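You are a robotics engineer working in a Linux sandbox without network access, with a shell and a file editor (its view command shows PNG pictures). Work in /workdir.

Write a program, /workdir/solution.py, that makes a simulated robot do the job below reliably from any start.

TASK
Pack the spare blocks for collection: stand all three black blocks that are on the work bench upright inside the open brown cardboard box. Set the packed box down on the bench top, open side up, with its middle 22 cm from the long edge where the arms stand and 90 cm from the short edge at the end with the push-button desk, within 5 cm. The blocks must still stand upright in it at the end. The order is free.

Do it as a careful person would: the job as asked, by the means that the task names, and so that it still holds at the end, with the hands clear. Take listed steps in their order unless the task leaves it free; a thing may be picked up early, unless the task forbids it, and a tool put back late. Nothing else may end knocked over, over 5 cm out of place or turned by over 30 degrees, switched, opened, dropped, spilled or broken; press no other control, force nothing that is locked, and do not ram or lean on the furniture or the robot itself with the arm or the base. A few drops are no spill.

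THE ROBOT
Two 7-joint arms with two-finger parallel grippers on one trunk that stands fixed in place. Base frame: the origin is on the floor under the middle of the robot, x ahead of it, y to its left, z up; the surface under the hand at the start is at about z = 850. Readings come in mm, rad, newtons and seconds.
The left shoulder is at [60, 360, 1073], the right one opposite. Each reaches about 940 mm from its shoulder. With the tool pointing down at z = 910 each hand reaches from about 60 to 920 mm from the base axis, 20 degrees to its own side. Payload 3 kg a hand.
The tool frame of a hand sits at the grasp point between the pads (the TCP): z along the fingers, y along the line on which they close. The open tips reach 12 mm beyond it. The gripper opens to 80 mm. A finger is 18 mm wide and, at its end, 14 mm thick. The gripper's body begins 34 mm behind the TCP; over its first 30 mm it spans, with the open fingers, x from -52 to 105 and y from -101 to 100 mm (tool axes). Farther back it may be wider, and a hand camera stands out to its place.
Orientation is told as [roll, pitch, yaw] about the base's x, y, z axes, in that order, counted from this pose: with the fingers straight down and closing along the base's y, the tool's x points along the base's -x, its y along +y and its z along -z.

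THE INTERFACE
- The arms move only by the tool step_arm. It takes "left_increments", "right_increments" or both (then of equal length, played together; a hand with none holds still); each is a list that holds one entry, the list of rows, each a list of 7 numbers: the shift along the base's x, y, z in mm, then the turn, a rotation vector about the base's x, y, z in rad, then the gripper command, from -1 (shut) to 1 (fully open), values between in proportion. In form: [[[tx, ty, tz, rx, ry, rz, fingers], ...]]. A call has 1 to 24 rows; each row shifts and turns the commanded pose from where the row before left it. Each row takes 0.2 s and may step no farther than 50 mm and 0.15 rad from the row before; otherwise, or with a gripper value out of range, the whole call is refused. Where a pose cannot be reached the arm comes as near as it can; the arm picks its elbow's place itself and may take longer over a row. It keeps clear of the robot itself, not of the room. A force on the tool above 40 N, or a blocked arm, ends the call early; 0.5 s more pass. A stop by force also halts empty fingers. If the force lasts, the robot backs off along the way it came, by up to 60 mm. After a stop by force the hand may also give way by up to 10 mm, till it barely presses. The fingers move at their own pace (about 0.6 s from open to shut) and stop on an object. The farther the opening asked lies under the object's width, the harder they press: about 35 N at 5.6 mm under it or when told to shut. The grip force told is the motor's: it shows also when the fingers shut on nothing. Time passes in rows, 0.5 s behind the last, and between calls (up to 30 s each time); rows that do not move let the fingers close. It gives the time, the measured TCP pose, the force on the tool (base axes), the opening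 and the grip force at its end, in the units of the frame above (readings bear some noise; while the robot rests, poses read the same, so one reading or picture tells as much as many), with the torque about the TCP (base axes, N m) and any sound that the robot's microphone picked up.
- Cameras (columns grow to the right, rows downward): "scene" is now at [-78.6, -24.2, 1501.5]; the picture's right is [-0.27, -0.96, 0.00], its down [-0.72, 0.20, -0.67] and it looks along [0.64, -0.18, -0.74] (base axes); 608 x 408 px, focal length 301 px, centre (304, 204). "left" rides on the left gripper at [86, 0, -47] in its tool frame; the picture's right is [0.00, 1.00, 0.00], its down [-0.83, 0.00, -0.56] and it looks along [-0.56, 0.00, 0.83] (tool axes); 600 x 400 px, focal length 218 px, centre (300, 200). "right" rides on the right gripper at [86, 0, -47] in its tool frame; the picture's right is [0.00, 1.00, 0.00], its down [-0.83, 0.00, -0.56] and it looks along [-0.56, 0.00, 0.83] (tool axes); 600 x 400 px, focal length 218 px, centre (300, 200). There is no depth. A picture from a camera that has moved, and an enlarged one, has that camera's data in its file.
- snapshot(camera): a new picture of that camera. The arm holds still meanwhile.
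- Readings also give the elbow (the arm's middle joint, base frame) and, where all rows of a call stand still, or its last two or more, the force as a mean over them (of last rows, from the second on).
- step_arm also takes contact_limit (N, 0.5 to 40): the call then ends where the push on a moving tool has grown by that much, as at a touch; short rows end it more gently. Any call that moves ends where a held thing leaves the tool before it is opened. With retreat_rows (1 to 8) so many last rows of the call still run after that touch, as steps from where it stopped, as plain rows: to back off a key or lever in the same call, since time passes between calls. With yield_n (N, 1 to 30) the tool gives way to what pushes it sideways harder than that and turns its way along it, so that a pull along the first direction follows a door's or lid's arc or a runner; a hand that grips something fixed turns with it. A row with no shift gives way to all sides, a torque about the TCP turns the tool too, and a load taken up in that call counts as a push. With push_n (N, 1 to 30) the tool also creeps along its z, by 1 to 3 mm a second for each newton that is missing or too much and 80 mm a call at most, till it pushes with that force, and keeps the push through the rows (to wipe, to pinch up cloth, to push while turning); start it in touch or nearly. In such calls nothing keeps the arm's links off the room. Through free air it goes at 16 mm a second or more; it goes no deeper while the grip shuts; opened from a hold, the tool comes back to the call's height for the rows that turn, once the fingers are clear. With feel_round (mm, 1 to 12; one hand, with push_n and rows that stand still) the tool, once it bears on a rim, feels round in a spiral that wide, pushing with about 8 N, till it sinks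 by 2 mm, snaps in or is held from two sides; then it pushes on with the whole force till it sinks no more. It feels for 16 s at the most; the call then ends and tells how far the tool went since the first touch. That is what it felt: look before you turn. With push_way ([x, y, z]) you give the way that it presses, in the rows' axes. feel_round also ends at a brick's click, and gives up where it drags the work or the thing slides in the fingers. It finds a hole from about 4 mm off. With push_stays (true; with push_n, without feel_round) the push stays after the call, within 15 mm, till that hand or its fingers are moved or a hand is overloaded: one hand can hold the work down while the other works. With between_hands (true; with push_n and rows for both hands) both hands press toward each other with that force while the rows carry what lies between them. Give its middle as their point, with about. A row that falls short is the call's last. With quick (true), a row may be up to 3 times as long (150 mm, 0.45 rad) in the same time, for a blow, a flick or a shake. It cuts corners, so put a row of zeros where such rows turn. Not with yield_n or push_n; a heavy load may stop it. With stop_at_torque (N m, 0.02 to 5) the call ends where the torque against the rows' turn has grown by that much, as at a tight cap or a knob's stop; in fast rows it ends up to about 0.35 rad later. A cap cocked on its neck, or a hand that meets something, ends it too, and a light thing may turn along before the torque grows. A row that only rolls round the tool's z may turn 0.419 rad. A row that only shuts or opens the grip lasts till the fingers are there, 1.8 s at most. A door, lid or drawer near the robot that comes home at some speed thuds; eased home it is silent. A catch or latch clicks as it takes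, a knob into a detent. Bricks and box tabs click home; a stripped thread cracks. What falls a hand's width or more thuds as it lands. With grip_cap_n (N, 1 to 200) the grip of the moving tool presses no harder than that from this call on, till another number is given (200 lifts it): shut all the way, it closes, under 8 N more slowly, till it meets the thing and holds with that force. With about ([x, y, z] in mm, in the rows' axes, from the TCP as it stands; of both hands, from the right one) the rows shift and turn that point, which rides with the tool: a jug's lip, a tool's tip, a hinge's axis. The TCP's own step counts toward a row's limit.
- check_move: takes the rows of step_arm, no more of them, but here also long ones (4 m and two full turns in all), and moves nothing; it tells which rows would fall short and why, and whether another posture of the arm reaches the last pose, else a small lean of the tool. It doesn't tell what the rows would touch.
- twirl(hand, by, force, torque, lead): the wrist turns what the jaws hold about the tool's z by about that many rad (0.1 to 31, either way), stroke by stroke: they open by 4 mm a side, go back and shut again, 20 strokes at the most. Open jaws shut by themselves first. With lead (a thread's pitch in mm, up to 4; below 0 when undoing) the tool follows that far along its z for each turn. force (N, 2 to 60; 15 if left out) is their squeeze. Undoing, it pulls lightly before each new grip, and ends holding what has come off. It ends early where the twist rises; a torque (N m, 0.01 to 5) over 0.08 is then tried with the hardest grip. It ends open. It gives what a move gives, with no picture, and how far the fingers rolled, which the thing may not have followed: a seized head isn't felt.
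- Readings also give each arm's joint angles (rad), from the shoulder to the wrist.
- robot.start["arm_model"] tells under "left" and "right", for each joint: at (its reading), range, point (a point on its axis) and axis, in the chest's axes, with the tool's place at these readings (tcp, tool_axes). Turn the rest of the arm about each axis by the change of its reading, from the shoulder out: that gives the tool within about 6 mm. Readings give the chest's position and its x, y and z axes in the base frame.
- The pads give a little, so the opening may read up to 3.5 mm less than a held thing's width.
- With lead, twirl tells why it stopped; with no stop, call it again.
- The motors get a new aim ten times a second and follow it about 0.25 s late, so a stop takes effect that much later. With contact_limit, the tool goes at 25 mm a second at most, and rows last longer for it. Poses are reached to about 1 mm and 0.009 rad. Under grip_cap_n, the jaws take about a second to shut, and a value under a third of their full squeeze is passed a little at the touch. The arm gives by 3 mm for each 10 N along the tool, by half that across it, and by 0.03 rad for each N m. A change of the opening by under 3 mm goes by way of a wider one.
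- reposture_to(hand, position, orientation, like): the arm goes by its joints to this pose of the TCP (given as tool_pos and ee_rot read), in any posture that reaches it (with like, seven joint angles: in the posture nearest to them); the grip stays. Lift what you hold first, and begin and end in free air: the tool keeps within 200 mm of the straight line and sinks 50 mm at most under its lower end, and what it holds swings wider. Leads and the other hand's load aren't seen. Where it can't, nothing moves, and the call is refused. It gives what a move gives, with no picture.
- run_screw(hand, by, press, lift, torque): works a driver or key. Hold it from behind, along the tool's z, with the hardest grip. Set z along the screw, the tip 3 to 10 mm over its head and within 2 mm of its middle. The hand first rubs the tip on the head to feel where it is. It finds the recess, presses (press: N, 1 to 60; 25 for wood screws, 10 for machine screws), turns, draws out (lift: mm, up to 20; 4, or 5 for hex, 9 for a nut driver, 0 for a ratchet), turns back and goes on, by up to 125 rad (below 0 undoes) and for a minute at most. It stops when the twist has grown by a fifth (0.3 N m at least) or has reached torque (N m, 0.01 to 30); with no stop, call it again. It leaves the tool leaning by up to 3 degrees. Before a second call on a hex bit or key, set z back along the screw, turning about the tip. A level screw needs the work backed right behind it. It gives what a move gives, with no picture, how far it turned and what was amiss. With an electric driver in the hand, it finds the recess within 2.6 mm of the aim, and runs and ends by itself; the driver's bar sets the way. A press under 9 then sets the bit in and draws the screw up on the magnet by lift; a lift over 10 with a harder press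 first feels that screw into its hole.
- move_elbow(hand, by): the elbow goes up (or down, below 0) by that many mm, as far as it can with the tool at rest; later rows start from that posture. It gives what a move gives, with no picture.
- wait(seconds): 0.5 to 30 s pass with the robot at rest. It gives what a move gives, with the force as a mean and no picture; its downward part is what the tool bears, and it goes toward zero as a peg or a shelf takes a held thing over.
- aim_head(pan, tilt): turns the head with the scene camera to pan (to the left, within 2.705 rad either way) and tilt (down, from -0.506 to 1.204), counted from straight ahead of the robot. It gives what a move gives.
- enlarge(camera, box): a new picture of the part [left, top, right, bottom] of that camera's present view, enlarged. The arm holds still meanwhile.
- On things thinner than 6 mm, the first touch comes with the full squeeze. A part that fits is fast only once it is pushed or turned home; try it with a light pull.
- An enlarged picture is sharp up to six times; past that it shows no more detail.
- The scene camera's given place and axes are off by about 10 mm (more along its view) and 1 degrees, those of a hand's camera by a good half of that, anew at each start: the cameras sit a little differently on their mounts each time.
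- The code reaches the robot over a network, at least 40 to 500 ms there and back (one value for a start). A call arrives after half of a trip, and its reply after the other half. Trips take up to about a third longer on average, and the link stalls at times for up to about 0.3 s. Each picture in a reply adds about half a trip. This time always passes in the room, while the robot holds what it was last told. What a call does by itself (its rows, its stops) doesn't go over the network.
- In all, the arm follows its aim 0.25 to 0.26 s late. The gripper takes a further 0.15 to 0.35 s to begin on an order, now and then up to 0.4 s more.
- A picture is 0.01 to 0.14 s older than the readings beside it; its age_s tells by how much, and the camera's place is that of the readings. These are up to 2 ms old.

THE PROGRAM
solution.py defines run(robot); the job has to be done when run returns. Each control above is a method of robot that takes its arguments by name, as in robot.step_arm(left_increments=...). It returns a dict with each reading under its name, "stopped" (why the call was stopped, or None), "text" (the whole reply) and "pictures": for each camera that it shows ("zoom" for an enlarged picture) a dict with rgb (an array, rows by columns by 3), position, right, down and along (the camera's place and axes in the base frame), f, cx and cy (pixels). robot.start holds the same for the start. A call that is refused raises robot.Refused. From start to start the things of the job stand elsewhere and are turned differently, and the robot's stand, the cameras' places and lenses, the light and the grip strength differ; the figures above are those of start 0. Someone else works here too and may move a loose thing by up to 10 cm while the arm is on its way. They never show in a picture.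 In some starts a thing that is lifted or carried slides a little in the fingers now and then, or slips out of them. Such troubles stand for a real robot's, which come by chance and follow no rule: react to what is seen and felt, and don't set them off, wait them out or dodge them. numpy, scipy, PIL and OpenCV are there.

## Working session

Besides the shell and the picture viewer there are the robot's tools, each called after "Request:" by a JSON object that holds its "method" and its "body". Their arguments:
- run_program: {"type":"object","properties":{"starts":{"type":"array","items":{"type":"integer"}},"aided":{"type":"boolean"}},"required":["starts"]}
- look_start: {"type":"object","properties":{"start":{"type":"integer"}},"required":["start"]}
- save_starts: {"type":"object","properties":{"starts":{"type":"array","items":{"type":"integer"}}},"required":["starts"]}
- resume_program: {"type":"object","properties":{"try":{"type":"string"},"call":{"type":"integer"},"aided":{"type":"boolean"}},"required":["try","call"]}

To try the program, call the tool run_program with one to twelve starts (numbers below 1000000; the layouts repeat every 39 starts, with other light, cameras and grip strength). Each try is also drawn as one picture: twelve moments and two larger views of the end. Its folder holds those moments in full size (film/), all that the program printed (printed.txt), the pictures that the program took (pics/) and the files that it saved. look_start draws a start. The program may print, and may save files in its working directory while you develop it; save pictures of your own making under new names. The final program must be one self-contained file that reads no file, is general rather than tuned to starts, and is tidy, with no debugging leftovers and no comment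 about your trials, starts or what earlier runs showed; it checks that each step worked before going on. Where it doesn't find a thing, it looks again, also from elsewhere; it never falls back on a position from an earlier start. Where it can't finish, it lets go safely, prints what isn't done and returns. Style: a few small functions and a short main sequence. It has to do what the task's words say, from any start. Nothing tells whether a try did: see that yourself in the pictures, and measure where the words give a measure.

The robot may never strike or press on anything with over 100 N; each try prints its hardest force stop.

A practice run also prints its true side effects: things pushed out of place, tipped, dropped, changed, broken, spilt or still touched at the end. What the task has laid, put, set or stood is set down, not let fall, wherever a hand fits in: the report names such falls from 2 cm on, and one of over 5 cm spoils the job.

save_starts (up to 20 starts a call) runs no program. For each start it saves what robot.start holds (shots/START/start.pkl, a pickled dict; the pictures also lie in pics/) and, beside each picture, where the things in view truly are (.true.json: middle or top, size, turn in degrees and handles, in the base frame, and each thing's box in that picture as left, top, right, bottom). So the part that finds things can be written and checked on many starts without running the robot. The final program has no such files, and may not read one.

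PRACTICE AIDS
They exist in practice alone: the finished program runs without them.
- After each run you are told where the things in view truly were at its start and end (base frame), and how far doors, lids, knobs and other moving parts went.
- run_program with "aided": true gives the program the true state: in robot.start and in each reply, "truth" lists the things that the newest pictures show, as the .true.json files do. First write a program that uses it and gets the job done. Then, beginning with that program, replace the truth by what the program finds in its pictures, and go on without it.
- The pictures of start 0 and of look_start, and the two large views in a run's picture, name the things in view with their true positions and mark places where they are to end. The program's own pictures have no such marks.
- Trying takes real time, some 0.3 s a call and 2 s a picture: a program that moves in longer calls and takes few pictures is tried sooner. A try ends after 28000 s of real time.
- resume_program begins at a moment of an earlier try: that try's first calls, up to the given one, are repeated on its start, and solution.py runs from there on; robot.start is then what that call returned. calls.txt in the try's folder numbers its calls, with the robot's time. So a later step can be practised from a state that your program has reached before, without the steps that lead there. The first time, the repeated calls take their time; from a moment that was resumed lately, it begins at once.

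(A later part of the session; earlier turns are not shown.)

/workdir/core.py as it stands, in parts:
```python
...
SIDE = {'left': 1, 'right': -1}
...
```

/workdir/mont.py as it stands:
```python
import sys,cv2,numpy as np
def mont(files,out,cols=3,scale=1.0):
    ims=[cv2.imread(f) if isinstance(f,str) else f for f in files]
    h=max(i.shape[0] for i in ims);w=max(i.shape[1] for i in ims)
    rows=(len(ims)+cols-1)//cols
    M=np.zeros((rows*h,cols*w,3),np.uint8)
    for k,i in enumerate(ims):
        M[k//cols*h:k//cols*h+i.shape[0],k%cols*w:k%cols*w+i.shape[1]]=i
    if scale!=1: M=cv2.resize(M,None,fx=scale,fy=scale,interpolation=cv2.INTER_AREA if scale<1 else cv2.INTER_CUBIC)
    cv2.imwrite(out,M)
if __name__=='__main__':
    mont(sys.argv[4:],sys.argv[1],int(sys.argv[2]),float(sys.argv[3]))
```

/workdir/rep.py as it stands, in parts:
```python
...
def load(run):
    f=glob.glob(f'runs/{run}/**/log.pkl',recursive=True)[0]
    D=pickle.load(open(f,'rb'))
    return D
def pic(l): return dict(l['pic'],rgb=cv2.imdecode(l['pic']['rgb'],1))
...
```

```bash
cd /workdir; for s in 0 2 5; do echo == $s; head -48 runs/013_start$s/printed.txt | cut -c1-260; done
```

```text
== 0
7s #6 CAL {'left': array([ 5.3,  2.6, -1.3]), 'right': array([-1.6,  2.1, -0.2])} {'left': array([174.8, 163.6, 143.8], dtype=float32), 'right': array([187.2, 178.9, 158.2], dtype=float32)} [ 290. -952.] goal error [ 0. -2.]
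16s #10 SURVEY <box 742 -35 124> [<upright 421 -351 16>, <upright 334 -7 120>, <upright 379 213 25>] | box [ -9.1 -51.8] -88.0; [ 1.7 -3.9] 7; [-0.9 -2.9] -4; WRONG upright [428.0, -347.0, 898.0] yaw 17.0 tilt 0 z [850.0, 946.0] cpu 2.9
16s #10   MOVE <upright 334 -7 120> [left a0 h74 t180 p0.00] -> <upright 500 358 180> lift 125
53s #16 SURVEY <box 751 14 31> [<upright 421 -351 15>, <upright 501 360 -1>, <upright 379 213 25>] | box [ 0.3 -2.9] -0.6; [ 2.3 -3.8] 7; [1.8 2.2] -1; WRONG upright [428.0, -347.0, 898.0] yaw 17.0 tilt 0 z [850.0, 946.0] cpu 2.8
53s #16   MOVE <upright 379 213 25> [left a0 h74 t0 p0.00] -> <upright 440 508 0> lift 125
90s #22 SURVEY <box 751 14 31> [<upright 420 -351 13>, <upright 446 512 11>, <upright 501 359 -2>] | box [ 0.2 -3.2] -0.6; [3.9 2.6] 10; [1.7 1.4] -2; WRONG upright [428.0, -347.0, 898.0] yaw 17.0 tilt 0 z [850.0, 946.0] cpu 2.4
90s #22   MOVE <upright 420 -351 13> [right a0 h74 t0 p0.00] -> <upright 470 -392 0> lift 20
123s #28 SURVEY <box 751 15 32> [<upright 465 -395 -3>, <upright 446 510 15>, <upright 501 360 -0>] | box [ 0.3 -2.4] -0.5; [3.8 0.9] 14; [1.5 1.7] -0; [-6.8 -4. ] -2 cpu 3.0
123s #28   BOX <box 751 15 32> <box 580 -52 90> True
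158s #33 SURVEY <box 577 -40 89> [<upright 469 -394 -4>, <upright 502 360 0>, <upright 448 515 4>] | box [-1.5 -2.5] -0.6; WRONG upright [442.0, 509.0, 898.0] yaw 1.0 tilt 0 z [850.0, 946.0]; [3.4 1.6] 0; [-3.2 -3.4] -3 cpu 2.4
158s #33   MOVE <upright 469 -394 -4> [right a0 h74 t0 p0.00] -> <upright 618 -75 -1 in> lift 190
208s #44 SURVEY <box 577 -39 90> [<upright 447 513 5>, <upright 502 359 0>, <upright 620 -79 6 in>] | box [-1.2 -2.5] -0.5; [5.5 4.5] 4; [2.6 0.6] 0; [-0.3 -2.6] 7 cpu 7.9
208s #44   MOVE <upright 447 513 5> [left a0 h74 t0 p0.00] -> <upright 619 -5 -0 in> lift 190
260s #55 SURVEY <box 577 -39 89> [<upright 619 -24 104 in>, <upright 620 -73 -0 in>, <upright 501 359 -1>] | box [-1.3 -2.5] -0.6; WRONG upright [620.0, -3.0, 904.0] yaw 0.0 tilt 0 z [856.0, 952.0]; [2.4 0.8] -1; [-0.3  2.5] 1 cpu 9.6
260s #55   MOVE <upright 501 359 -1> [left a0 h74 t180 p0.00] -> <upright 535 -39 -1 in> lift 190
Looking again: the load slipped.
286s #57   at [(array([ 499.9,  325.9, 1112.6,   -0. ,    0. ,   -3.2]), 0.1)] stopped in row 8 (left hand): the held thing left the tool; the commanded pose is now the 
314s #65 SURVEY <box 577 -39 90> [<on edge 611 -36 90 in>, <upright 633 -50 89 in>, <upright 498 356 -5>] | box [-1.2 -2.4] -0.4; WRONG upright [620.0, -3.0, 904.0] yaw 0.0 tilt 0 z [856.0, 952.0]; [3.4 1.1] -3; WRONG upright [620.0, -76.0, 904.0] yaw -1.0 til
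314s #65   DRAG <upright 633 -50 89 in> right 0 [624.  -49.3 965.    0.    0.   -0. ] [-33.7   6.1]
345s #69 SURVEY <box 618 -60 -1> [<upright 610 -29 81 in>, <upright 593 -55 51 in>, <upright 499 357 -1>] | box [ 40.  -22.7] 88.9; WRONG upright [619.0, -3.0, 904.0] yaw 0.0 tilt 0 z [856.0, 952.0]; [4.4 2.4] 1; WRONG upright [588.0, -70.0, 904.0] yaw 0.0 til
345s #69   MOVE <upright 593 -55 51 in> [right a0 h78 t0 p-0.35] -> <upright 500 -392 0> lift 190
Looking again: the hand met something.
363s #71   at [(array([585.6, -49.8, 966.5,  -0. ,  -0.3,   1.2]), 79.7)] stopped in row 2 (right hand): the force on the tool changed by as much as was asked; the 
374s #75 SURVEY <box 618 -66 179> [<upright 625 -5 8 in>, <upright 500 358 1>, <upright 589 -68 4 in>] | box [ 39.7 -28.8] 88.9; [ 6.3 -1.8] 8; [4.7 2.6] 3; [1.3 2.4] 4 cpu 2.9
374s #75   DRAG <upright 625 -5 8 in> right 80 [659.1 -47.5 965.    0.   -0.5   0.8] [ -2.3 -18.3]
Looking again: the fingers did not land on the block.
391s #75   at [(array([ 658.1,  -48.2, 1024.7,   -0. ,   -0.5,    0.8]), 79.7)] stopped in row 3 (right hand): the force on the tool changed by as much as was asked; the 
407s #81 SURVEY <box 577 -39 89> [<on edge 609 -35 267 in>, <on edge 612 -34 221 in>, <upright 498 356 -1>] | box [-1.1 -1.9] -0.7; WRONG upright [619.0, -3.0, 904.0] yaw 0.0 tilt 0 z [856.0, 952.0]; [3.3 1.4] 1; WRONG upright [588.0, -70.0, 904.0] yaw 0.0 til
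407s #81   DRAG <on edge 609 -35 267 in> right 80 [568.1 -28.2 941.    0.   -0.3   2.3] [-19.3  -2.5]
438s #85 SURVEY <box 618 -60 -1> [<on edge 609 -32 89 in>, <on edge 603 -43 228 in>, <upright 499 357 1>] | box [ 39.9 -22.8] 89.1; WRONG upright [617.0, -3.0, 904.0] yaw 0.0 tilt 0 z [856.0, 952.0]; [4.4 2.2] 3; WRONG upright [588.0, -70.0, 904.0] yaw 0.0 til
438s #85   DRAG <on edge 609 -32 89 in> left 0 [617.2 -71.1 941.    0.   -0.5  -0.8] [  5.4 -16.7]
467s #89 SURVEY <box 618 -70 179> [<upright 624 -3 8 in>, <upright 501 356 1>, <upright 590 -71 1 in>] | box [ 40.  -32.9] 89.1; [ 6.7 -0.4] 8; [6.  1.4] 3; [0.8 1.8] 2 cpu 2.9
467s #89   DRAG <upright 624 -3 8 in> right 0 [624.9 -12.3 965.    0.   -0.3   1.6] [ -1.7 -19.9]
505s #95 SURVEY <box 618 -71 -1> [<on edge 607 -40 269 in>, <on edge 607 -40 222 in>, <upright 499 357 2>] | box [ 38.7 -29.9] 89.8; WRONG upright [617.0, -6.0, 904.0] yaw -1.0 tilt 0 z [856.0, 952.0]; [3.5 1.7] 4; WRONG upright [588.0, -77.0, 904.0] yaw -1.0 
505s #95   DRAG <on edge 607 -40 269 in> right 80 [582.9 -45.  941.    0.   -0.3   0.8] [ 10.8 -31.1]
540s #101 SURVEY <box 618 -75 -1> [<on edge 607 -29 83 in>, <on edge 624 -22 49 in>, <upright 499 357 2>] | box [ 39.1 -34.3] 89.8; WRONG upright [617.0, -6.0, 904.0] yaw -1.0 tilt 0 z [856.0, 952.0]; [3.5 1.7] 4; WRONG upright [588.0, -81.0, 904.0] yaw 6.0 ti
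540s #101   MOVE <on edge 607 -29 83 in> [right a-22 h50 t0 p0.00] -> <on edge 500 -512 -60> lift 190
Looking again: the hand met something.
554s #102   at [(array([602.3, -49.5, 975. ,  -0. ,  -0. ,   1.5]), 80.0)] stopped in row 4 (right hand): the force on the tool changed by as much as was asked; the 
571s #108 SURVEY <box 618 -72 178> [<on edge 623 -27 53 in>, <upright 605 -32 87 in>, <upright 499 357 2>] | box [ 38.6 -30.7] 89.5; WRONG upright [617.0, -6.0, 904.0] yaw -1.0 tilt 0 z [856.0, 952.0]; [3.7 2.5] 4; WRONG upright [588.0, -81.0, 904.0] yaw 6.0 t
571s #108   DRAG <upright 605 -32 87 in> right 0 [604.6 -32.1 965.    0.    0.    1.5] [ 13.1 -39.6]
616s #116 SURVEY <box 586 -63 85> [<upright 595 -101 11 in>, <upright 629 -35 6 in>, <upright 497 356 -1>] | box [-2.1 -2. ] -0.0; [-0.1 -5.7] 10; [2.5 1.3] 1; [0.4 1.1] 9 cpu 9.1
616s #116   DRAG <upright 595 -101 11 in> right 0 [ 595.4 -100.9  965.     0.     0.     2.3] [-9.5 37.9]
650s #120 SURVEY <box 586 -63 85> [<on edge 622 -61 45 in>, <upright 609 -51 54 in>, <upright 500 357 -1>] | box [-2.2 -1.5] 0.4; WRONG upright [629.0, -29.0, 904.0] yaw -4.0 tilt 0 z [856.0, 952.0]; [5.3 1.9] 1; WRONG ODD [593.0, -81.0, 907.0] yaw 4.0 tilt 23
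650s #120   DRAG <upright 609 -51 54 in> left 0 [601.7 -45.5 965.    0.    0.   -0.9] [-23.2 -11.7]
682s #124 SURVEY <box 625 -100 175> [<on edge 623 -54 73 in>, <upright 501 357 3>, <upright 642 -25 26 in>] | box [ 37.  -39.4] 89.9; WRONG upright [633.0, -27.0, 904.0] yaw 1.0 tilt 0 z [856.0, 952.0]; [5.6 2.2] 5; WRONG upright [594.0, -101.0, 904.0] yaw 4.0
682s #124   DRAG <upright 642 -25 26 in> right 0 [642.  -24.9 965.    0.   -0.5   1.5] [-10.2 -45.3]
720s #130 SURVEY <box 620 -121 173> [<upright 499 356 3>, <upright 637 -45 16 in>, <upright 591 -118 9 in>] | box [ 34.9 -42. ] 89.9; [6.1 1.6] 17; [4.3 0.8] 5; [1.4 1.5] 8 cpu 5.8
== 2
8s #6 CAL {'left': array([ 7.3, -8. , -0.7]), 'right': array([-4.1, -1.4,  6.9])} {'left': array([186.2, 173.9, 159.7], dtype=float32), 'right': array([200.5, 187. , 170.6], dtype=float32)} [ 294. -842.] goal error [4. 8.]
16s #10 SURVEY <box 740 25 82> [<upright 458 -162 115>, <upright 416 173 76>, <upright 324 -61 94>] | box [4.4 4.3] 0.7; [-1.5  3.3] -6; [3.2 2.9] 3; [2.8 3. ] 2 cpu 3.1
16s #10   MOVE <upright 458 -162 115> [right a0 h74 t0 p0.00] -> <upright 504 -252 180> lift 20
58s #16 SURVEY <box 741 25 82> [<upright 415 172 76>, <upright 507 -253 0>, <upright 324 -62 95>] | box [4.6 4.3] 0.8; [-1.9  2.4] -6; [3.1 2.4] 4; [5.3 2.4] 0 cpu 2.6
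58s #16   MOVE <upright 415 172 76> [left a0 h74 t180 p0.00] -> <upright 504 378 180> lift 20
95s #22 SURVEY <box 740 26 82> [<upright 506 -252 0>, <upright 505 376 9>, <upright 324 -61 94>] | box [4.4 4.5] 0.8; [ 5.2 -0.5] 9; [3.5 2.9] 3; [3.6 3.1] 0 cpu 2.9
95s #22   MOVE <upright 324 -61 94> [right a0 h74 t0 p0.00] -> <upright 504 -402 0> lift 125
134s #28 SURVEY <box 740 25 82> [<upright 505 -253 -1>, <upright 503 -398 -1>, <upright 504 376 6>] | box [4.2 4.5] 0.9; [ 4.1 -0.1] 6; [2.  4.6] -1; [3.  2.5] -1 cpu 2.7
134s #28   BOX <box 740 25 82> <box 580 58 90> True
167s #33 SURVEY <box 582 58 90> [<upright 506 -251 0>, <upright 504 -397 -2>, <upright 504 375 4>] | box [3.3 3.2] -0.3; [ 3.9 -0.8] 4; [3.1 5.5] -2; [3.9 3.7] 0 cpu 2.9
167s #33   MOVE <upright 506 -251 0> [right a0 h74 t0 p0.00] -> <upright 624 23 -0 in> lift 190
207s #40 SURVEY <box 581 59 90> [<upright 504 -398 -1>, <upright 504 375 3>, <upright 631 28 -3 in>] | box [2.2 3.5] -0.0; [ 4.2 -0.5] 3; [3.1 5.5] -1; [6.5 1.7] -3 cpu 3.0
207s #40   MOVE <upright 504 -398 -1> [right a0 h74 t0 p0.00] -> <upright 504 -402 0> lift 20
242s #46 SURVEY <box 581 58 90> [<upright 505 -397 -4>, <upright 505 375 3>, <upright 634 28 -1 in>] | box [1.7 3.4] -0.1; [ 4.8 -1. ] 3; [3.  4.5] -4; WRONG upright [625.0, 26.0, 904.0] yaw 0.0 tilt 0 z [856.0, 952.0] cpu 2.3
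242s #46   MOVE <upright 505 -397 -4> [right a0 h74 t0 p0.00] -> <upright 504 -402 0> lift 20
275s #52 SURVEY <box 582 59 90> [<upright 504 -396 -2>, <upright 504 376 3>, <upright 633 28 -2 in>] | box [3.2 4.1] -0.1; [4.3 0.1] 3; [2.9 4.4] -2; WRONG upright [625.0, 26.0, 904.0] yaw 0.0 tilt 0 z [856.0, 952.0] cpu 3.4
275s #52   MOVE <upright 504 376 3> [left a0 h78 t0 p-0.35] -> <upright 624 94 -0 in> lift 190
318s #59 SURVEY <box 582 58 90> [<upright 630 48 91 in>, <upright 504 -396 -2>, <upright 625 96 162 in>] | box [2.9 3.3] -0.2; [7.2 0.6] -18; [3.  4.1] -2; WRONG upright [625.0, 26.0, 904.0] yaw 0.0 tilt 0 z [856.0, 952.0] cpu 2.7
318s #59   MOVE <upright 504 -396 -2> [right a0 h74 t0 p0.00] -> <upright 504 -402 0> lift 20
357s #67 SURVEY <box 581 59 90> [<upright 627 48 87 in>, <upright 504 -396 0>, <upright 623 95 166 in>] | box [2.  3.6] -0.3; [ 5.2 -0.1] -14; [3.5 4.5] 0; WRONG upright [625.0, 26.0, 904.0] yaw 0.0 tilt 0 z [856.0, 952.0] cpu 5.3
357s #67   MOVE <upright 504 -396 0> [right a0 h74 t0 p0.00] -> <upright 539 59 180 in> lift 190
404s #74 SURVEY <box 581 59 90> [<upright 609 52 104 in>, <upright 642 64 96 in>, <upright 551 61 0 in>] | box [2.1 3.8] -0.0; WRONG upright [619.0, 95.0, 904.0] yaw 0.0 tilt 0 z [856.0, 952.0]; WRONG upright [543.0, 59.0, 904.0] yaw 0.0 tilt 0 z [856.0, 952.0
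404s #74   DRAG <upright 609 52 104 in> right 0 [606.6  23.3 965.    0.   -0.3   0.8] [-28.    7.2]
437s #78 SURVEY <box 582 59 90> [<upright 620 96 -7 in>, <upright 630 26 175 in>, <upright 544 66 1 in>] | box [2.6 3.9] -0.0; [1.7 0.7] -7; [4.9 2.4] -1; [4.7 5.4] -5 cpu 2.2
437s #78   DRAG <upright 620 96 -7 in> left 0 [619.7  95.7 965.    0.    0.   -0. ] [-22.8 -22. ]
469s #82 SURVEY <box 581 59 90> [<upright 615 51 94 in>, <on edge 620 50 328 in>, <upright 533 63 2 in>] | box [2.5 4.1] -0.1; WRONG upright [598.0, 75.0, 904.0] yaw 2.0 tilt 0 z [856.0, 952.0]; [7.3 1.9] -0; WRONG upright [625.0, 21.0, 904.0] yaw 0.0 tilt 0 z
469s #82   DRAG <upright 615 51 94 in> right 0 [624.2  51.3 965.    0.    0.   -0. ] [-33.7   8.4]
502s #86 SURVEY <box 572 61 91> [<upright 623 27 178 in>, <upright 566 82 -2 in>, <upright 502 66 4 in>] | box [1.1 3.7] 0.5; [-1.8 -0.5] -5; [4.8 2.5] -1; [6.2 4.1] -2 cpu 3.0
502s #86   MOVE <upright 566 82 -2 in> [left a0 h74 t180 p0.00] -> <upright 614 96 181 in> lift 125
547s #92 SURVEY <box 611 68 0> [<upright 623 27 -1 in>, <upright 607 98 -7 in>, <upright 499 66 4 in>] | box [40.1 10.9] -89.7; [2.6 1.1] -7; [1.9 2.1] -1; [6.2 2.6] -1 cpu 2.5
547s #92   DRAG <upright 607 98 -7 in> right 0 [578.8  92.2 965.    0.   -0.3   0.8] [  4.4 -30.2]
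580s #96 SURVEY <box 572 60 90> [<upright 617 46 90 in>, <upright 610 98 168 in>, <upright 498 66 4 in>] | box [1.3 3.4] 0.1; [3.6 2.1] -13; [1.3 2.2] -1; WRONG upright [617.0, 23.0, 904.0] yaw 0.0 tilt 0 z [856.0, 952.0] cpu 2.7
580s #96   DRAG <upright 617 46 90 in> right 0 [616.8  45.7 965.    0.    0.    0. ] [-44.6  14.7]
611s #100 SURVEY <box 613 78 -0> [<upright 608 98 -0 in>, <upright 577 46 17 in>, <upright 499 66 3 in>] | box [41.8 21.3] 90.0; [2.3 1.7] -1; [2.3 1.9] -2; WRONG upright [573.0, 37.0, 904.0] yaw 0.0 tilt 0 z [856.0, 952.0] cpu 2.5
611s #100   DRAG <upright 608 98 -0 in> right 0 [608.3  97.7 965.    0.   -0.3   0.8] [  4.5 -19.5]
644s #104 SURVEY <box 572 61 90> [<upright 610 97 -2 in>, <upright 576 46 14 in>, <upright 500 66 1 in>] | box [1.5 3.6] -0.1; [2.  1.6] -3; [2.8 2. ] -4; WRONG upright [573.0, 37.0, 904.0] yaw 0.0 tilt 0 z [856.0, 952.0] cpu 3.4
644s #104   DRAG <upright 610 97 -2 in> left 0 [583.4 106.7 965.    0.    0.   -0.8] [-22.5 -21.6]
677s #108 SURVEY <box 612 75 181> [<upright 616 101 7 in>, <upright 500 66 3 in>, <upright 574 40 -2 in>] | box [40.5 18.5] -89.3; [2.7 0.5] -3; [3.  1.8] -2; [1.2 3.1] -2 cpu 3.3
677s #108   DRAG <upright 616 101 7 in> right 0 [643.5  94.7 965.    0.   -0.3   0.8] [ -4.1 -25.1]
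712s #112 SURVEY <box 611 77 1> [<upright 616 101 9 in>, <upright 500 66 3 in>, <upright 575 40 3 in>] | box [40.5 19.6] -89.4; [2.9 2.2] -1; [2.6 1.9] -2; [1.8 3.3] 3 cpu 2.7
712s #112   DRAG <upright 616 101 9 in> right 0 [615.9 101.2 965.    0.   -0.5   2.4] [ -4.4 -24.6]
Looking again: the fingers did not land on the block.
729s #112   at [(array([ 616.6,   99.9, 1011.9,    0. ,   -0.5,    2.4]), 0.1)] stopped in row 3 (right hand): the force on the tool changed by as much as was asked; the 
750s #118 SURVEY <box 612 77 180> [<upright 616 101 4 in>, <upright 499 65 4 in>, <upright 575 39 -0 in>] | box [40.6 19.9] -89.6; [2.7 1.7] -6; [2.4 1.2] -1; [1.6 2.2] -0 cpu 6.1
750s #118   MOVE <upright 616 101 4 in> [right a0 h74 t90 p0.00] -> <upright 504 -282 0> lift 190
Looking again: the hand met something.
767s #120   at [(array([610.6, 102. , 975.4,  -0. ,  -0. ,   1.7]), 79.8)] stopped in row 2 (right hand): the force on the tool changed by as much as was asked; the 
779s #124 SURVEY <box 612 76 181> [<upright 615 100 7 in>, <upright 500 66 3 in>, <upright 575 39 -2 in>] | box [40.8 19.1] -89.4; [2.5 1.3] -3; [2.9 1.5] -2; [1.7 2.1] -2 cpu 3.3
== 5
9s #6 CAL {'left': array([-4.3,  1. ,  8.1]), 'right': array([ 7.3, -2.1,  2.4])} {'left': array([171.4, 166.1, 155.5], dtype=float32), 'right': array([232.3, 219.5, 200.3], dtype=float32)} [ 290. -948.] goal error [0. 2.]
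19s #10 SURVEY <box 791 -103 46> [<upright 449 -197 86>, <upright 486 33 45>, <upright 586 296 57>] | box [ 3.9 -1.7] -0.2; [ 0.5 -3.1] 7; [2.  0.3] 0; [-0.1  0.8] 3 cpu 3.3
19s #10   MOVE <upright 449 -197 86> [right a0 h74 t0 p0.00] -> <upright 500 -388 0> lift 20
60s #16 SURVEY <box 790 -103 45> [<upright 496 -387 -4>, <upright 486 33 45>, <upright 587 296 58>] | box [ 2.7 -2.3] -0.6; [ 0.7 -3.4] 8; [2.3 0.1] -0; [-1.8 -0.2] -4 cpu 2.6
60s #16   MOVE <upright 486 33 45> [left a0 h74 t180 p0.00] -> <upright 470 392 180> lift 20
102s #22 SURVEY <box 790 -103 46> [<upright 496 -388 -1>, <upright 468 392 8>, <upright 586 296 58>] | box [ 2.7 -2.2] -0.4; [ 0.5 -3.2] 8; [-2.  -0.2] 8; [-2.1 -0.7] -1 cpu 2.8
102s #22   BOX <box 790 -103 46> <box 580 -48 90> True
139s #27 SURVEY <box 581 -48 90> [<upright 496 -387 -1>, <upright 471 393 2>, <upright 588 295 59>] | box [2.  1.3] -0.1; [ 2.  -4.1] 9; [0.8 0.8] 2; [-2.   0.3] -1 cpu 2.4
139s #27   MOVE <upright 496 -387 -1> [right a0 h74 t0 p0.00] -> <upright 623 -83 -0 in> lift 190
183s #34 SURVEY <box 621 -63 180> [<upright 470 393 8>, <upright 628 -82 0 in>, <upright 588 299 56>] | box [ 42.4 -13.7] -89.9; [ 2.  -0.4] 6; [-0.2  0.8] 8; [ 3.3 -1.1] 0 cpu 3.0
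183s #34   MOVE <upright 628 -82 0 in> [left a0 h78 t270 p-0.35] -> <upright 440 542 0> lift 190
Looking again: the hand met something.
200s #35   at [(array([625.5, -83.8, 992.6,   0. ,  -0.4,  -1.6]), 79.7)] stopped in row 3 (left hand): the force on the tool changed by as much as was asked; the c
213s #39 SURVEY <box 546 -44 18> [<upright 470 393 6>, <upright 629 -82 0 in>, <upright 588 297 59>] | box [-33.7   5.1] -71.6; [ 1.6 -2.4] 9; [-0.3  0.7] 6; [ 3.6 -0.6] 0 cpu 2.4
213s #39   DRAG <upright 629 -82 0 in> left 0 [601.7 -90.7 965.    0.   -0.5  -1.2] [-49.4  22.6]
248s #43 SURVEY <box 559 -36 90> [<upright 471 393 -0>, <upright 588 295 58>, <upright 589 -85 147 in>] | box [1.7 1.4] -0.1; [ 1.6 -3.8] 8; [1.1 1. ] -0; [ 2.4 -1.2] -4 cpu 2.3
248s #43   MOVE <upright 589 -85 147 in> [right a0 h78 t180 p-0.35] -> <upright 601 -71 180 in> lift 125
289s #49 SURVEY <box 559 -36 90> [<upright 470 393 1>, <upright 601 -71 3 in>, <upright 589 297 59>] | box [2.  0.5] -0.1; [ 2.8 -2.4] 9; [0.5 0.7] 1; [ 3.2 -0.8] 2 cpu 3.0
289s #49   MOVE <upright 470 393 1> [left a0 h74 t0 p0.00] -> <upright 601 -2 -0 in> lift 190
340s #58 SURVEY <box 559 -36 90> [<on edge 607 -31 292 in>, <on edge 608 -37 240 in>, <upright 589 298 56>] | box [1.5 0.6] -0.0; [ 2.8 -1.2] 6; WRONG upright [601.0, -2.0, 904.0] yaw 180.0 tilt 0 z [856.0, 952.0]; WRONG upright [598.0, -70.0, 904.0] yaw -179.
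340s #58   DRAG <on edge 607 -31 292 in> left 0 [584.    1.7 941.    0.   -0.3  -0.8] [-29.1  -3.2]
382s #64 SURVEY <box 559 -37 90> [<upright 601 -70 2 in>, <upright 599 -2 3 in>, <upright 588 297 53>] | box [2.4 0.4] 0.0; [ 2.2 -1.5] 3; [ 7.2 -2.1] -0; [3.  0.1] 1 cpu 5.0
382s #64   DRAG <upright 601 -70 2 in> right 0 [601.3 -78.9 965.    0.    0.    0. ] [-41.6  33.3]
431s #72 SURVEY <box 522 -30 16> [<upright 594 -12 39 in>, <upright 564 -19 47 in>, <upright 588 298 55>] | box [-35.2   6.8] -74.2; [ 2. -1.] 5; WRONG upright [592.0, 1.0, 904.0] yaw -178.0 tilt 0 z [856.0, 952.0]; WRONG upright [556.0, -36.0, 904.0] yaw -179
431s #72   MOVE <upright 594 -12 39 in> [right a0 h74 t0 p0.00] -> <upright 500 -80 -74 in> lift 125
Looking again: the hand met something.
448s #74   at [(array([593.5, -12.9, 967. ,  -0. ,   0. ,   0.7]), 79.8)] stopped in row 2 (right hand): the force on the tool changed by as much as was asked; the 
472s #82 SURVEY <box 525 -32 18> [<on edge 584 -17 25 in>, <upright 577 -17 64 in>, <upright 587 300 55>] | box [-32.1   5.9] -72.2; [1.  0.6] 5; WRONG upright [592.0, 1.0, 904.0] yaw -178.0 tilt 0 z [856.0, 952.0]; WRONG upright [557.0, -36.0, 904.0] yaw -179
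472s #82   MOVE <upright 577 -17 64 in> [left a0 h74 t180 p0.00] -> <upright 504 -83 108 in> lift 125
Looking again: the block has been moved.
482s #83   at [(array([ 576. ,  -17.7, 1050.5,   -0. ,    0. ,   -2. ]), 79.8)] 
496s #87 SURVEY <box 559 -37 90> [<upright 578 -17 69 in>, <on edge 580 -18 204 in>, <upright 589 296 58>] | box [2.2 1.3] -0.1; [ 3.1 -2.5] 8; WRONG upright [592.0, 1.0, 904.0] yaw -178.0 tilt 0 z [856.0, 952.0]; WRONG upright [557.0, -36.0, 904.0] yaw -179.0
496s #87   DRAG <upright 578 -17 69 in> left 0 [569.5 -14.2 965.    0.    0.   -0.8] [-18.7 -19.3]
531s #91 SURVEY <box 525 -33 19> [<upright 601 3 10 in>, <upright 558 -40 9 in>, <upright 590 297 60>] | box [-32.1   5. ] -70.9; [ 3.9 -2.3] 10; [ 6.1 -1.2] 6; [5.5 3.6] 6 cpu 2.0
531s #91   DRAG <upright 601 3 10 in> right 0 [573.    7.2 965.    0.   -0.3   1.1] [-76.2 -35.8]
568s #95 SURVEY <box 495 -41 39> [<upright 551 -7 198 in>, <upright 517 -55 8 in>, <upright 587 296 57>] | box [-15.1   7.7] -58.3; [ 1.2 -3.3] 7; [ 2.9 -2.8] 7; [3.5 1.2] 3 cpu 2.8
568s #95   DRAG <upright 551 -7 198 in> left 0 [522.4  -6.7 965.    0.    0.   -0.1] [-55.9 -34.4]
602s #99 SURVEY <box 551 -46 7> [<upright 517 -53 13 in>, <upright 560 12 26 in>, <upright 591 301 58>] | box [41.   3.3] -89.7; [4.7 2.3] 8; [4.7 0.1] 7; [3.6 1.9] 6 cpu 2.5
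602s #99   MOVE <upright 517 -53 13 in> [right a0 h74 t0 p0.00] -> <upright 500 -388 0> lift 190
Looking again: the hand met something.
622s #101   at [(array([517. , -53.6, 930.8,   0. ,  -0. ,   0.1]), 80.1)] stopped in row 4 (right hand): the force on the tool changed by as much as was asked; the 
634s #105 SURVEY <box 492 -40 38> [<on edge 542 -20 64 in>, <upright 560 10 204 in>, <upright 517 -52 12 in>] | box [-18.2   8.5] -59.2; WRONG upright [586.0, 299.0, 898.0] yaw 50.0 tilt 0 z [850.0, 946.0]; [ 3.9 -1.5] 5; [4.3 2.6] 5 cpu 3.3
634s #105   MOVE <upright 560 10 204 in> [left a0 h74 t180 p0.00] -> <upright 466 -7 -52 in> lift 125
Looking again: the block has been moved.
647s #107   at [(array([560.3,  11.8, 981.6,   0. ,   0. ,   0.4]), 79.9)] 
660s #111 SURVEY <box 512 -48 96> [<upright 516 -53 12 in>, <on edge 540 -19 69 in>, <upright 561 11 24 in>] | box [2.2 0.6] -0.7; WRONG upright [586.0, 299.0, 898.0] yaw 50.0 tilt 0 z [850.0, 946.0]; [ 5.1 -1.2] 5; [3.2 1.8] 5 cpu 2.7
660s #111   DRAG <upright 516 -53 12 in> right 0 [516.2 -53.2 965.    0.    0.    0.9] [-4.   4.8]
693s #115 SURVEY <box 512 -48 96> [<upright 514 -50 11 in>, <upright 561 11 25 in>, <upright 588 297 52>] | box [2.  0.5] -0.6; [ 1.7 -1.9] 2; [ 4.6 -0.9] 6; [3.  2.1] 5 cpu 2.8
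```

```bash
cd /workdir; cat > rot.py <<'E'
from rep import *
from scipy.optimize import least_squares
def feats(p):
    g=cv2.cvtColor(p['rgb'],cv2.COLOR_RGB2GRAY)
    k,d=cv2.SIFT_create(enable_precise_upscale=True).detectAndCompute(g,None)
    return np.array([x.pt for x in k]),d
def pairs(P):
    F=[feats(p) for p in P]; out=[]
    for i,j in itertools.combinations(range(len(P)),2):
        if np.linalg.norm(np.array(P[i]['position'])-P[j]['position'])<60: continue
        m=[a for a,b in cv2.BFMatcher().knnMatch(F[i][1],F[j][1],k=2) if a.distance<0.7*b.distance]
        a=F[i][0][[x.queryIdx for x in m]]; b=F[j][0][[x.trainIdx for x in m]]
        ok=np.linalg.norm(a-b,axis=1)>8
        if ok.sum()>5: out.append((P[i],P[j],a[ok],b[ok]))
    return out
def res(x,prs):
    x=np.r_[x,np.zeros(8-len(x))]; R=Rotation.from_rotvec(x[:3]*np.pi/180).as_matrix(); o=[]
    for p,q,a,b in prs:
        rays=[];eyes=[]
        for pic_,px in ((p,a),(q,b)):
            A=np.c_[pic_['right'],pic_['down'],pic_['along']]
            u=(px-[pic_['cx']-.5,pic_['cy']-.5])/(pic_['f']*(1+x[6]/100)); u=u*(1+x[7]/100*(u**2).sum(1,keepdims=True))
            r=np.c_[u,np.ones(len(u))]; rays.append(r/np.linalg.norm(r,axis=1,keepdims=True)@(A@R).T); eyes.append(pic_['position']+A@x[3:6])
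        n=np.cross(rays[0],eyes[1]-eyes[0]); o.append((n*rays[1]).sum(1)/np.linalg.norm(n,axis=1)*218)
    return np.concatenate(o)
def solve(prs,n,x0=None):
    x=np.zeros(n) if x0 is None else x0
    for s in (3,0.3): x=least_squares(res,x,args=(prs,),loss='cauchy',f_scale=s).x
    r=res(x,prs); return x,np.median(abs(r)),len(r)
if __name__=='__main__':
  np.set_printoptions(precision=2)
  for run in ('013_start0','013_start2','013_start5'):
    D=load(run)
    for cam in SIDE:
        L=[l for l in D['log'][:60] if l['cam']==cam and l['pose'][2]>1000][:20]
        prs=pairs([pic(l) for l in L])
        print(run,cam,'pad shift',D['shift'][cam]); print('  all8',*solve(prs,8)); print('  all6',*solve(prs,6))
        print('  cal3',*solve(pairs([pic(l) for l in L[:3]]),3))
E
python rot.py
```

```text
013_start0 left pad shift [ 5.26  2.58 -1.29]
  all8 [ -1.31   0.27  -0.65   0.14 -10.55 -24.71   3.6   -0.23] 20.103987103573978 3144
  all6 [-0.16  0.25 -0.79  3.26  1.96 -0.28] 20.78017643268668 3144
  cal3 [-1.29  0.13 -0.72] 0.2198222392377435 102
013_start0 right pad shift [-1.64  2.08 -0.17]
  all8 [-0.4   0.7  -0.19 -5.69  0.48 -1.71  0.28 -0.03] 16.585058211789026 3377
  all6 [-0.35  0.7  -0.18 -6.5   0.8  -0.35] 16.595627476077585 3377
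  cal3 [ 1.27  0.51 -0.12] 0.44214004902907716 172
013_start2 left pad shift [ 7.25 -7.97 -0.69]
  all8 [  -1.91   -0.15    0.03   82.9    70.19 -110.92   15.16    0.04] 13.46531532837583 2835
  all6 [ 0.64 -0.07 -0.01  8.99 -9.57 -1.34] 12.781320213206506 2835
  cal3 [-1.55 -0.34 -0.01] 0.3106877468003242 121
013_start2 right pad shift [-4.11 -1.43  6.94]
  all8 [-0.17 -0.79  0.16 -3.39 -2.58  2.19  0.18 -0.17] 14.122879646264469 2255
  all6 [-0.12 -0.79  0.18 -3.49 -2.27  3.46] 14.053651308298765 2255
  cal3 [-0.03 -0.75  0.15] 0.4111953169115018 100
013_start5 left pad shift [-4.31  0.96  8.12]
  all8 [ -4.41   1.08   1.7   -9.33   2.77 -88.63  11.7   -1.99] 11.896788965968426 1268
  all6 [-0.41  0.11  0.11  4.67 -4.93  7.52] 14.263721665184574 1268
  cal3 [ 0.08 -0.04  0.03] 0.23506470288119216 61
013_start5 right pad shift [ 7.26 -2.08  2.36]
  all8 [ 0.2   0.3  -0.81  7.39 -1.75  6.6  -0.87 -0.04] 23.087242635437434 3852
  all6 [-0.    0.29 -0.8   7.7  -5.75  7.86] 23.08953967984236 3852
  cal3 [ 0.32  0.44 -0.87] 0.6366262365322926 151
```

```bash
cd /workdir; cat > t.py <<'E'
from rot import *
np.set_printoptions(precision=2)
def clean(prs,x):
    out=[]
    for pr in prs:
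        ok=abs(res(x,[pr]))<5
        if ok.sum()>=8 and ok.mean()>0.4: out.append((pr[0],pr[1],pr[2][ok],pr[3][ok]))
    return out
M={}
for run in ('013_start0','013_start2','013_start5'):
    D=load(run)
    for cam in SIDE:
        L=[l for l in D['log'][:100] if l['cam']==cam and l['pose'][2]>1000][:30]
        prs=clean(pairs([pic(l) for l in L]),np.r_[0,0,0,D['shift'][cam]])
        print(run,cam,'pad shift',D['shift'][cam],len(prs)); print('  all8',*solve(prs,8)); x=solve(prs,6); print('  all6',*x); M[run,cam]=x[0]
pickle.dump(M,open('rot.pkl','wb'))
E
python t.py
```

```text
013_start0 left pad shift [ 5.26  2.58 -1.29] 100
  all8 [-0.23  0.22 -0.75  3.86  1.39 -1.53  0.3   0.17] 0.23709866996185755 1927
  all6 [-0.19  0.22 -0.76  5.68  1.03 -1.16] 0.24553897794398266 1927
013_start0 right pad shift [-1.64  2.08 -0.17] 113
  all8 [-0.35  0.65 -0.1   4.97  0.48 -0.26 -0.04  0.03] 0.22782128559451864 2478
  all6 [-0.37  0.65 -0.12  3.55  0.33 -0.69] 0.22798593288951935 2478
013_start2 left pad shift [ 7.25 -7.97 -0.69] 112
  all8 [ 0.71 -0.02  0.02 -9.81 -4.79 -3.48  0.07 -0.04] 0.20204089899384783 2267
  all6 [ 0.71 -0.03  0.02 -7.26 -4.87 -3.09] 0.20352518640566436 2267
013_start2 right pad shift [-4.11 -1.43  6.94] 40
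  all8 [-0.17 -0.75  0.33  1.02 -4.2   0.12  0.6   0.03] 0.20233859964491976 1354
  all6 [-0.1  -0.75  0.31  3.64 -2.4   0.97] 0.2084381790201281 1354
013_start5 left pad shift [-4.31  0.96  8.12] 42
  all8 [-0.06  0.06  0.03 13.44 -3.4  11.25 -0.34 -0.12] 0.16677496166735728 684
  all6 [-0.11  0.12  0.01 10.7  -4.16 10.58] 0.16468051911150877 684
013_start5 right pad shift [ 7.26 -2.08  2.36] 65
  all8 [-0.02  0.38 -0.78  5.13 -2.49  3.54 -0.15 -0.06] 0.24176467766341095 1974
  all6 [-0.06  0.4  -0.79  4.28 -2.26  3.43] 0.24490962511647593 1974
```

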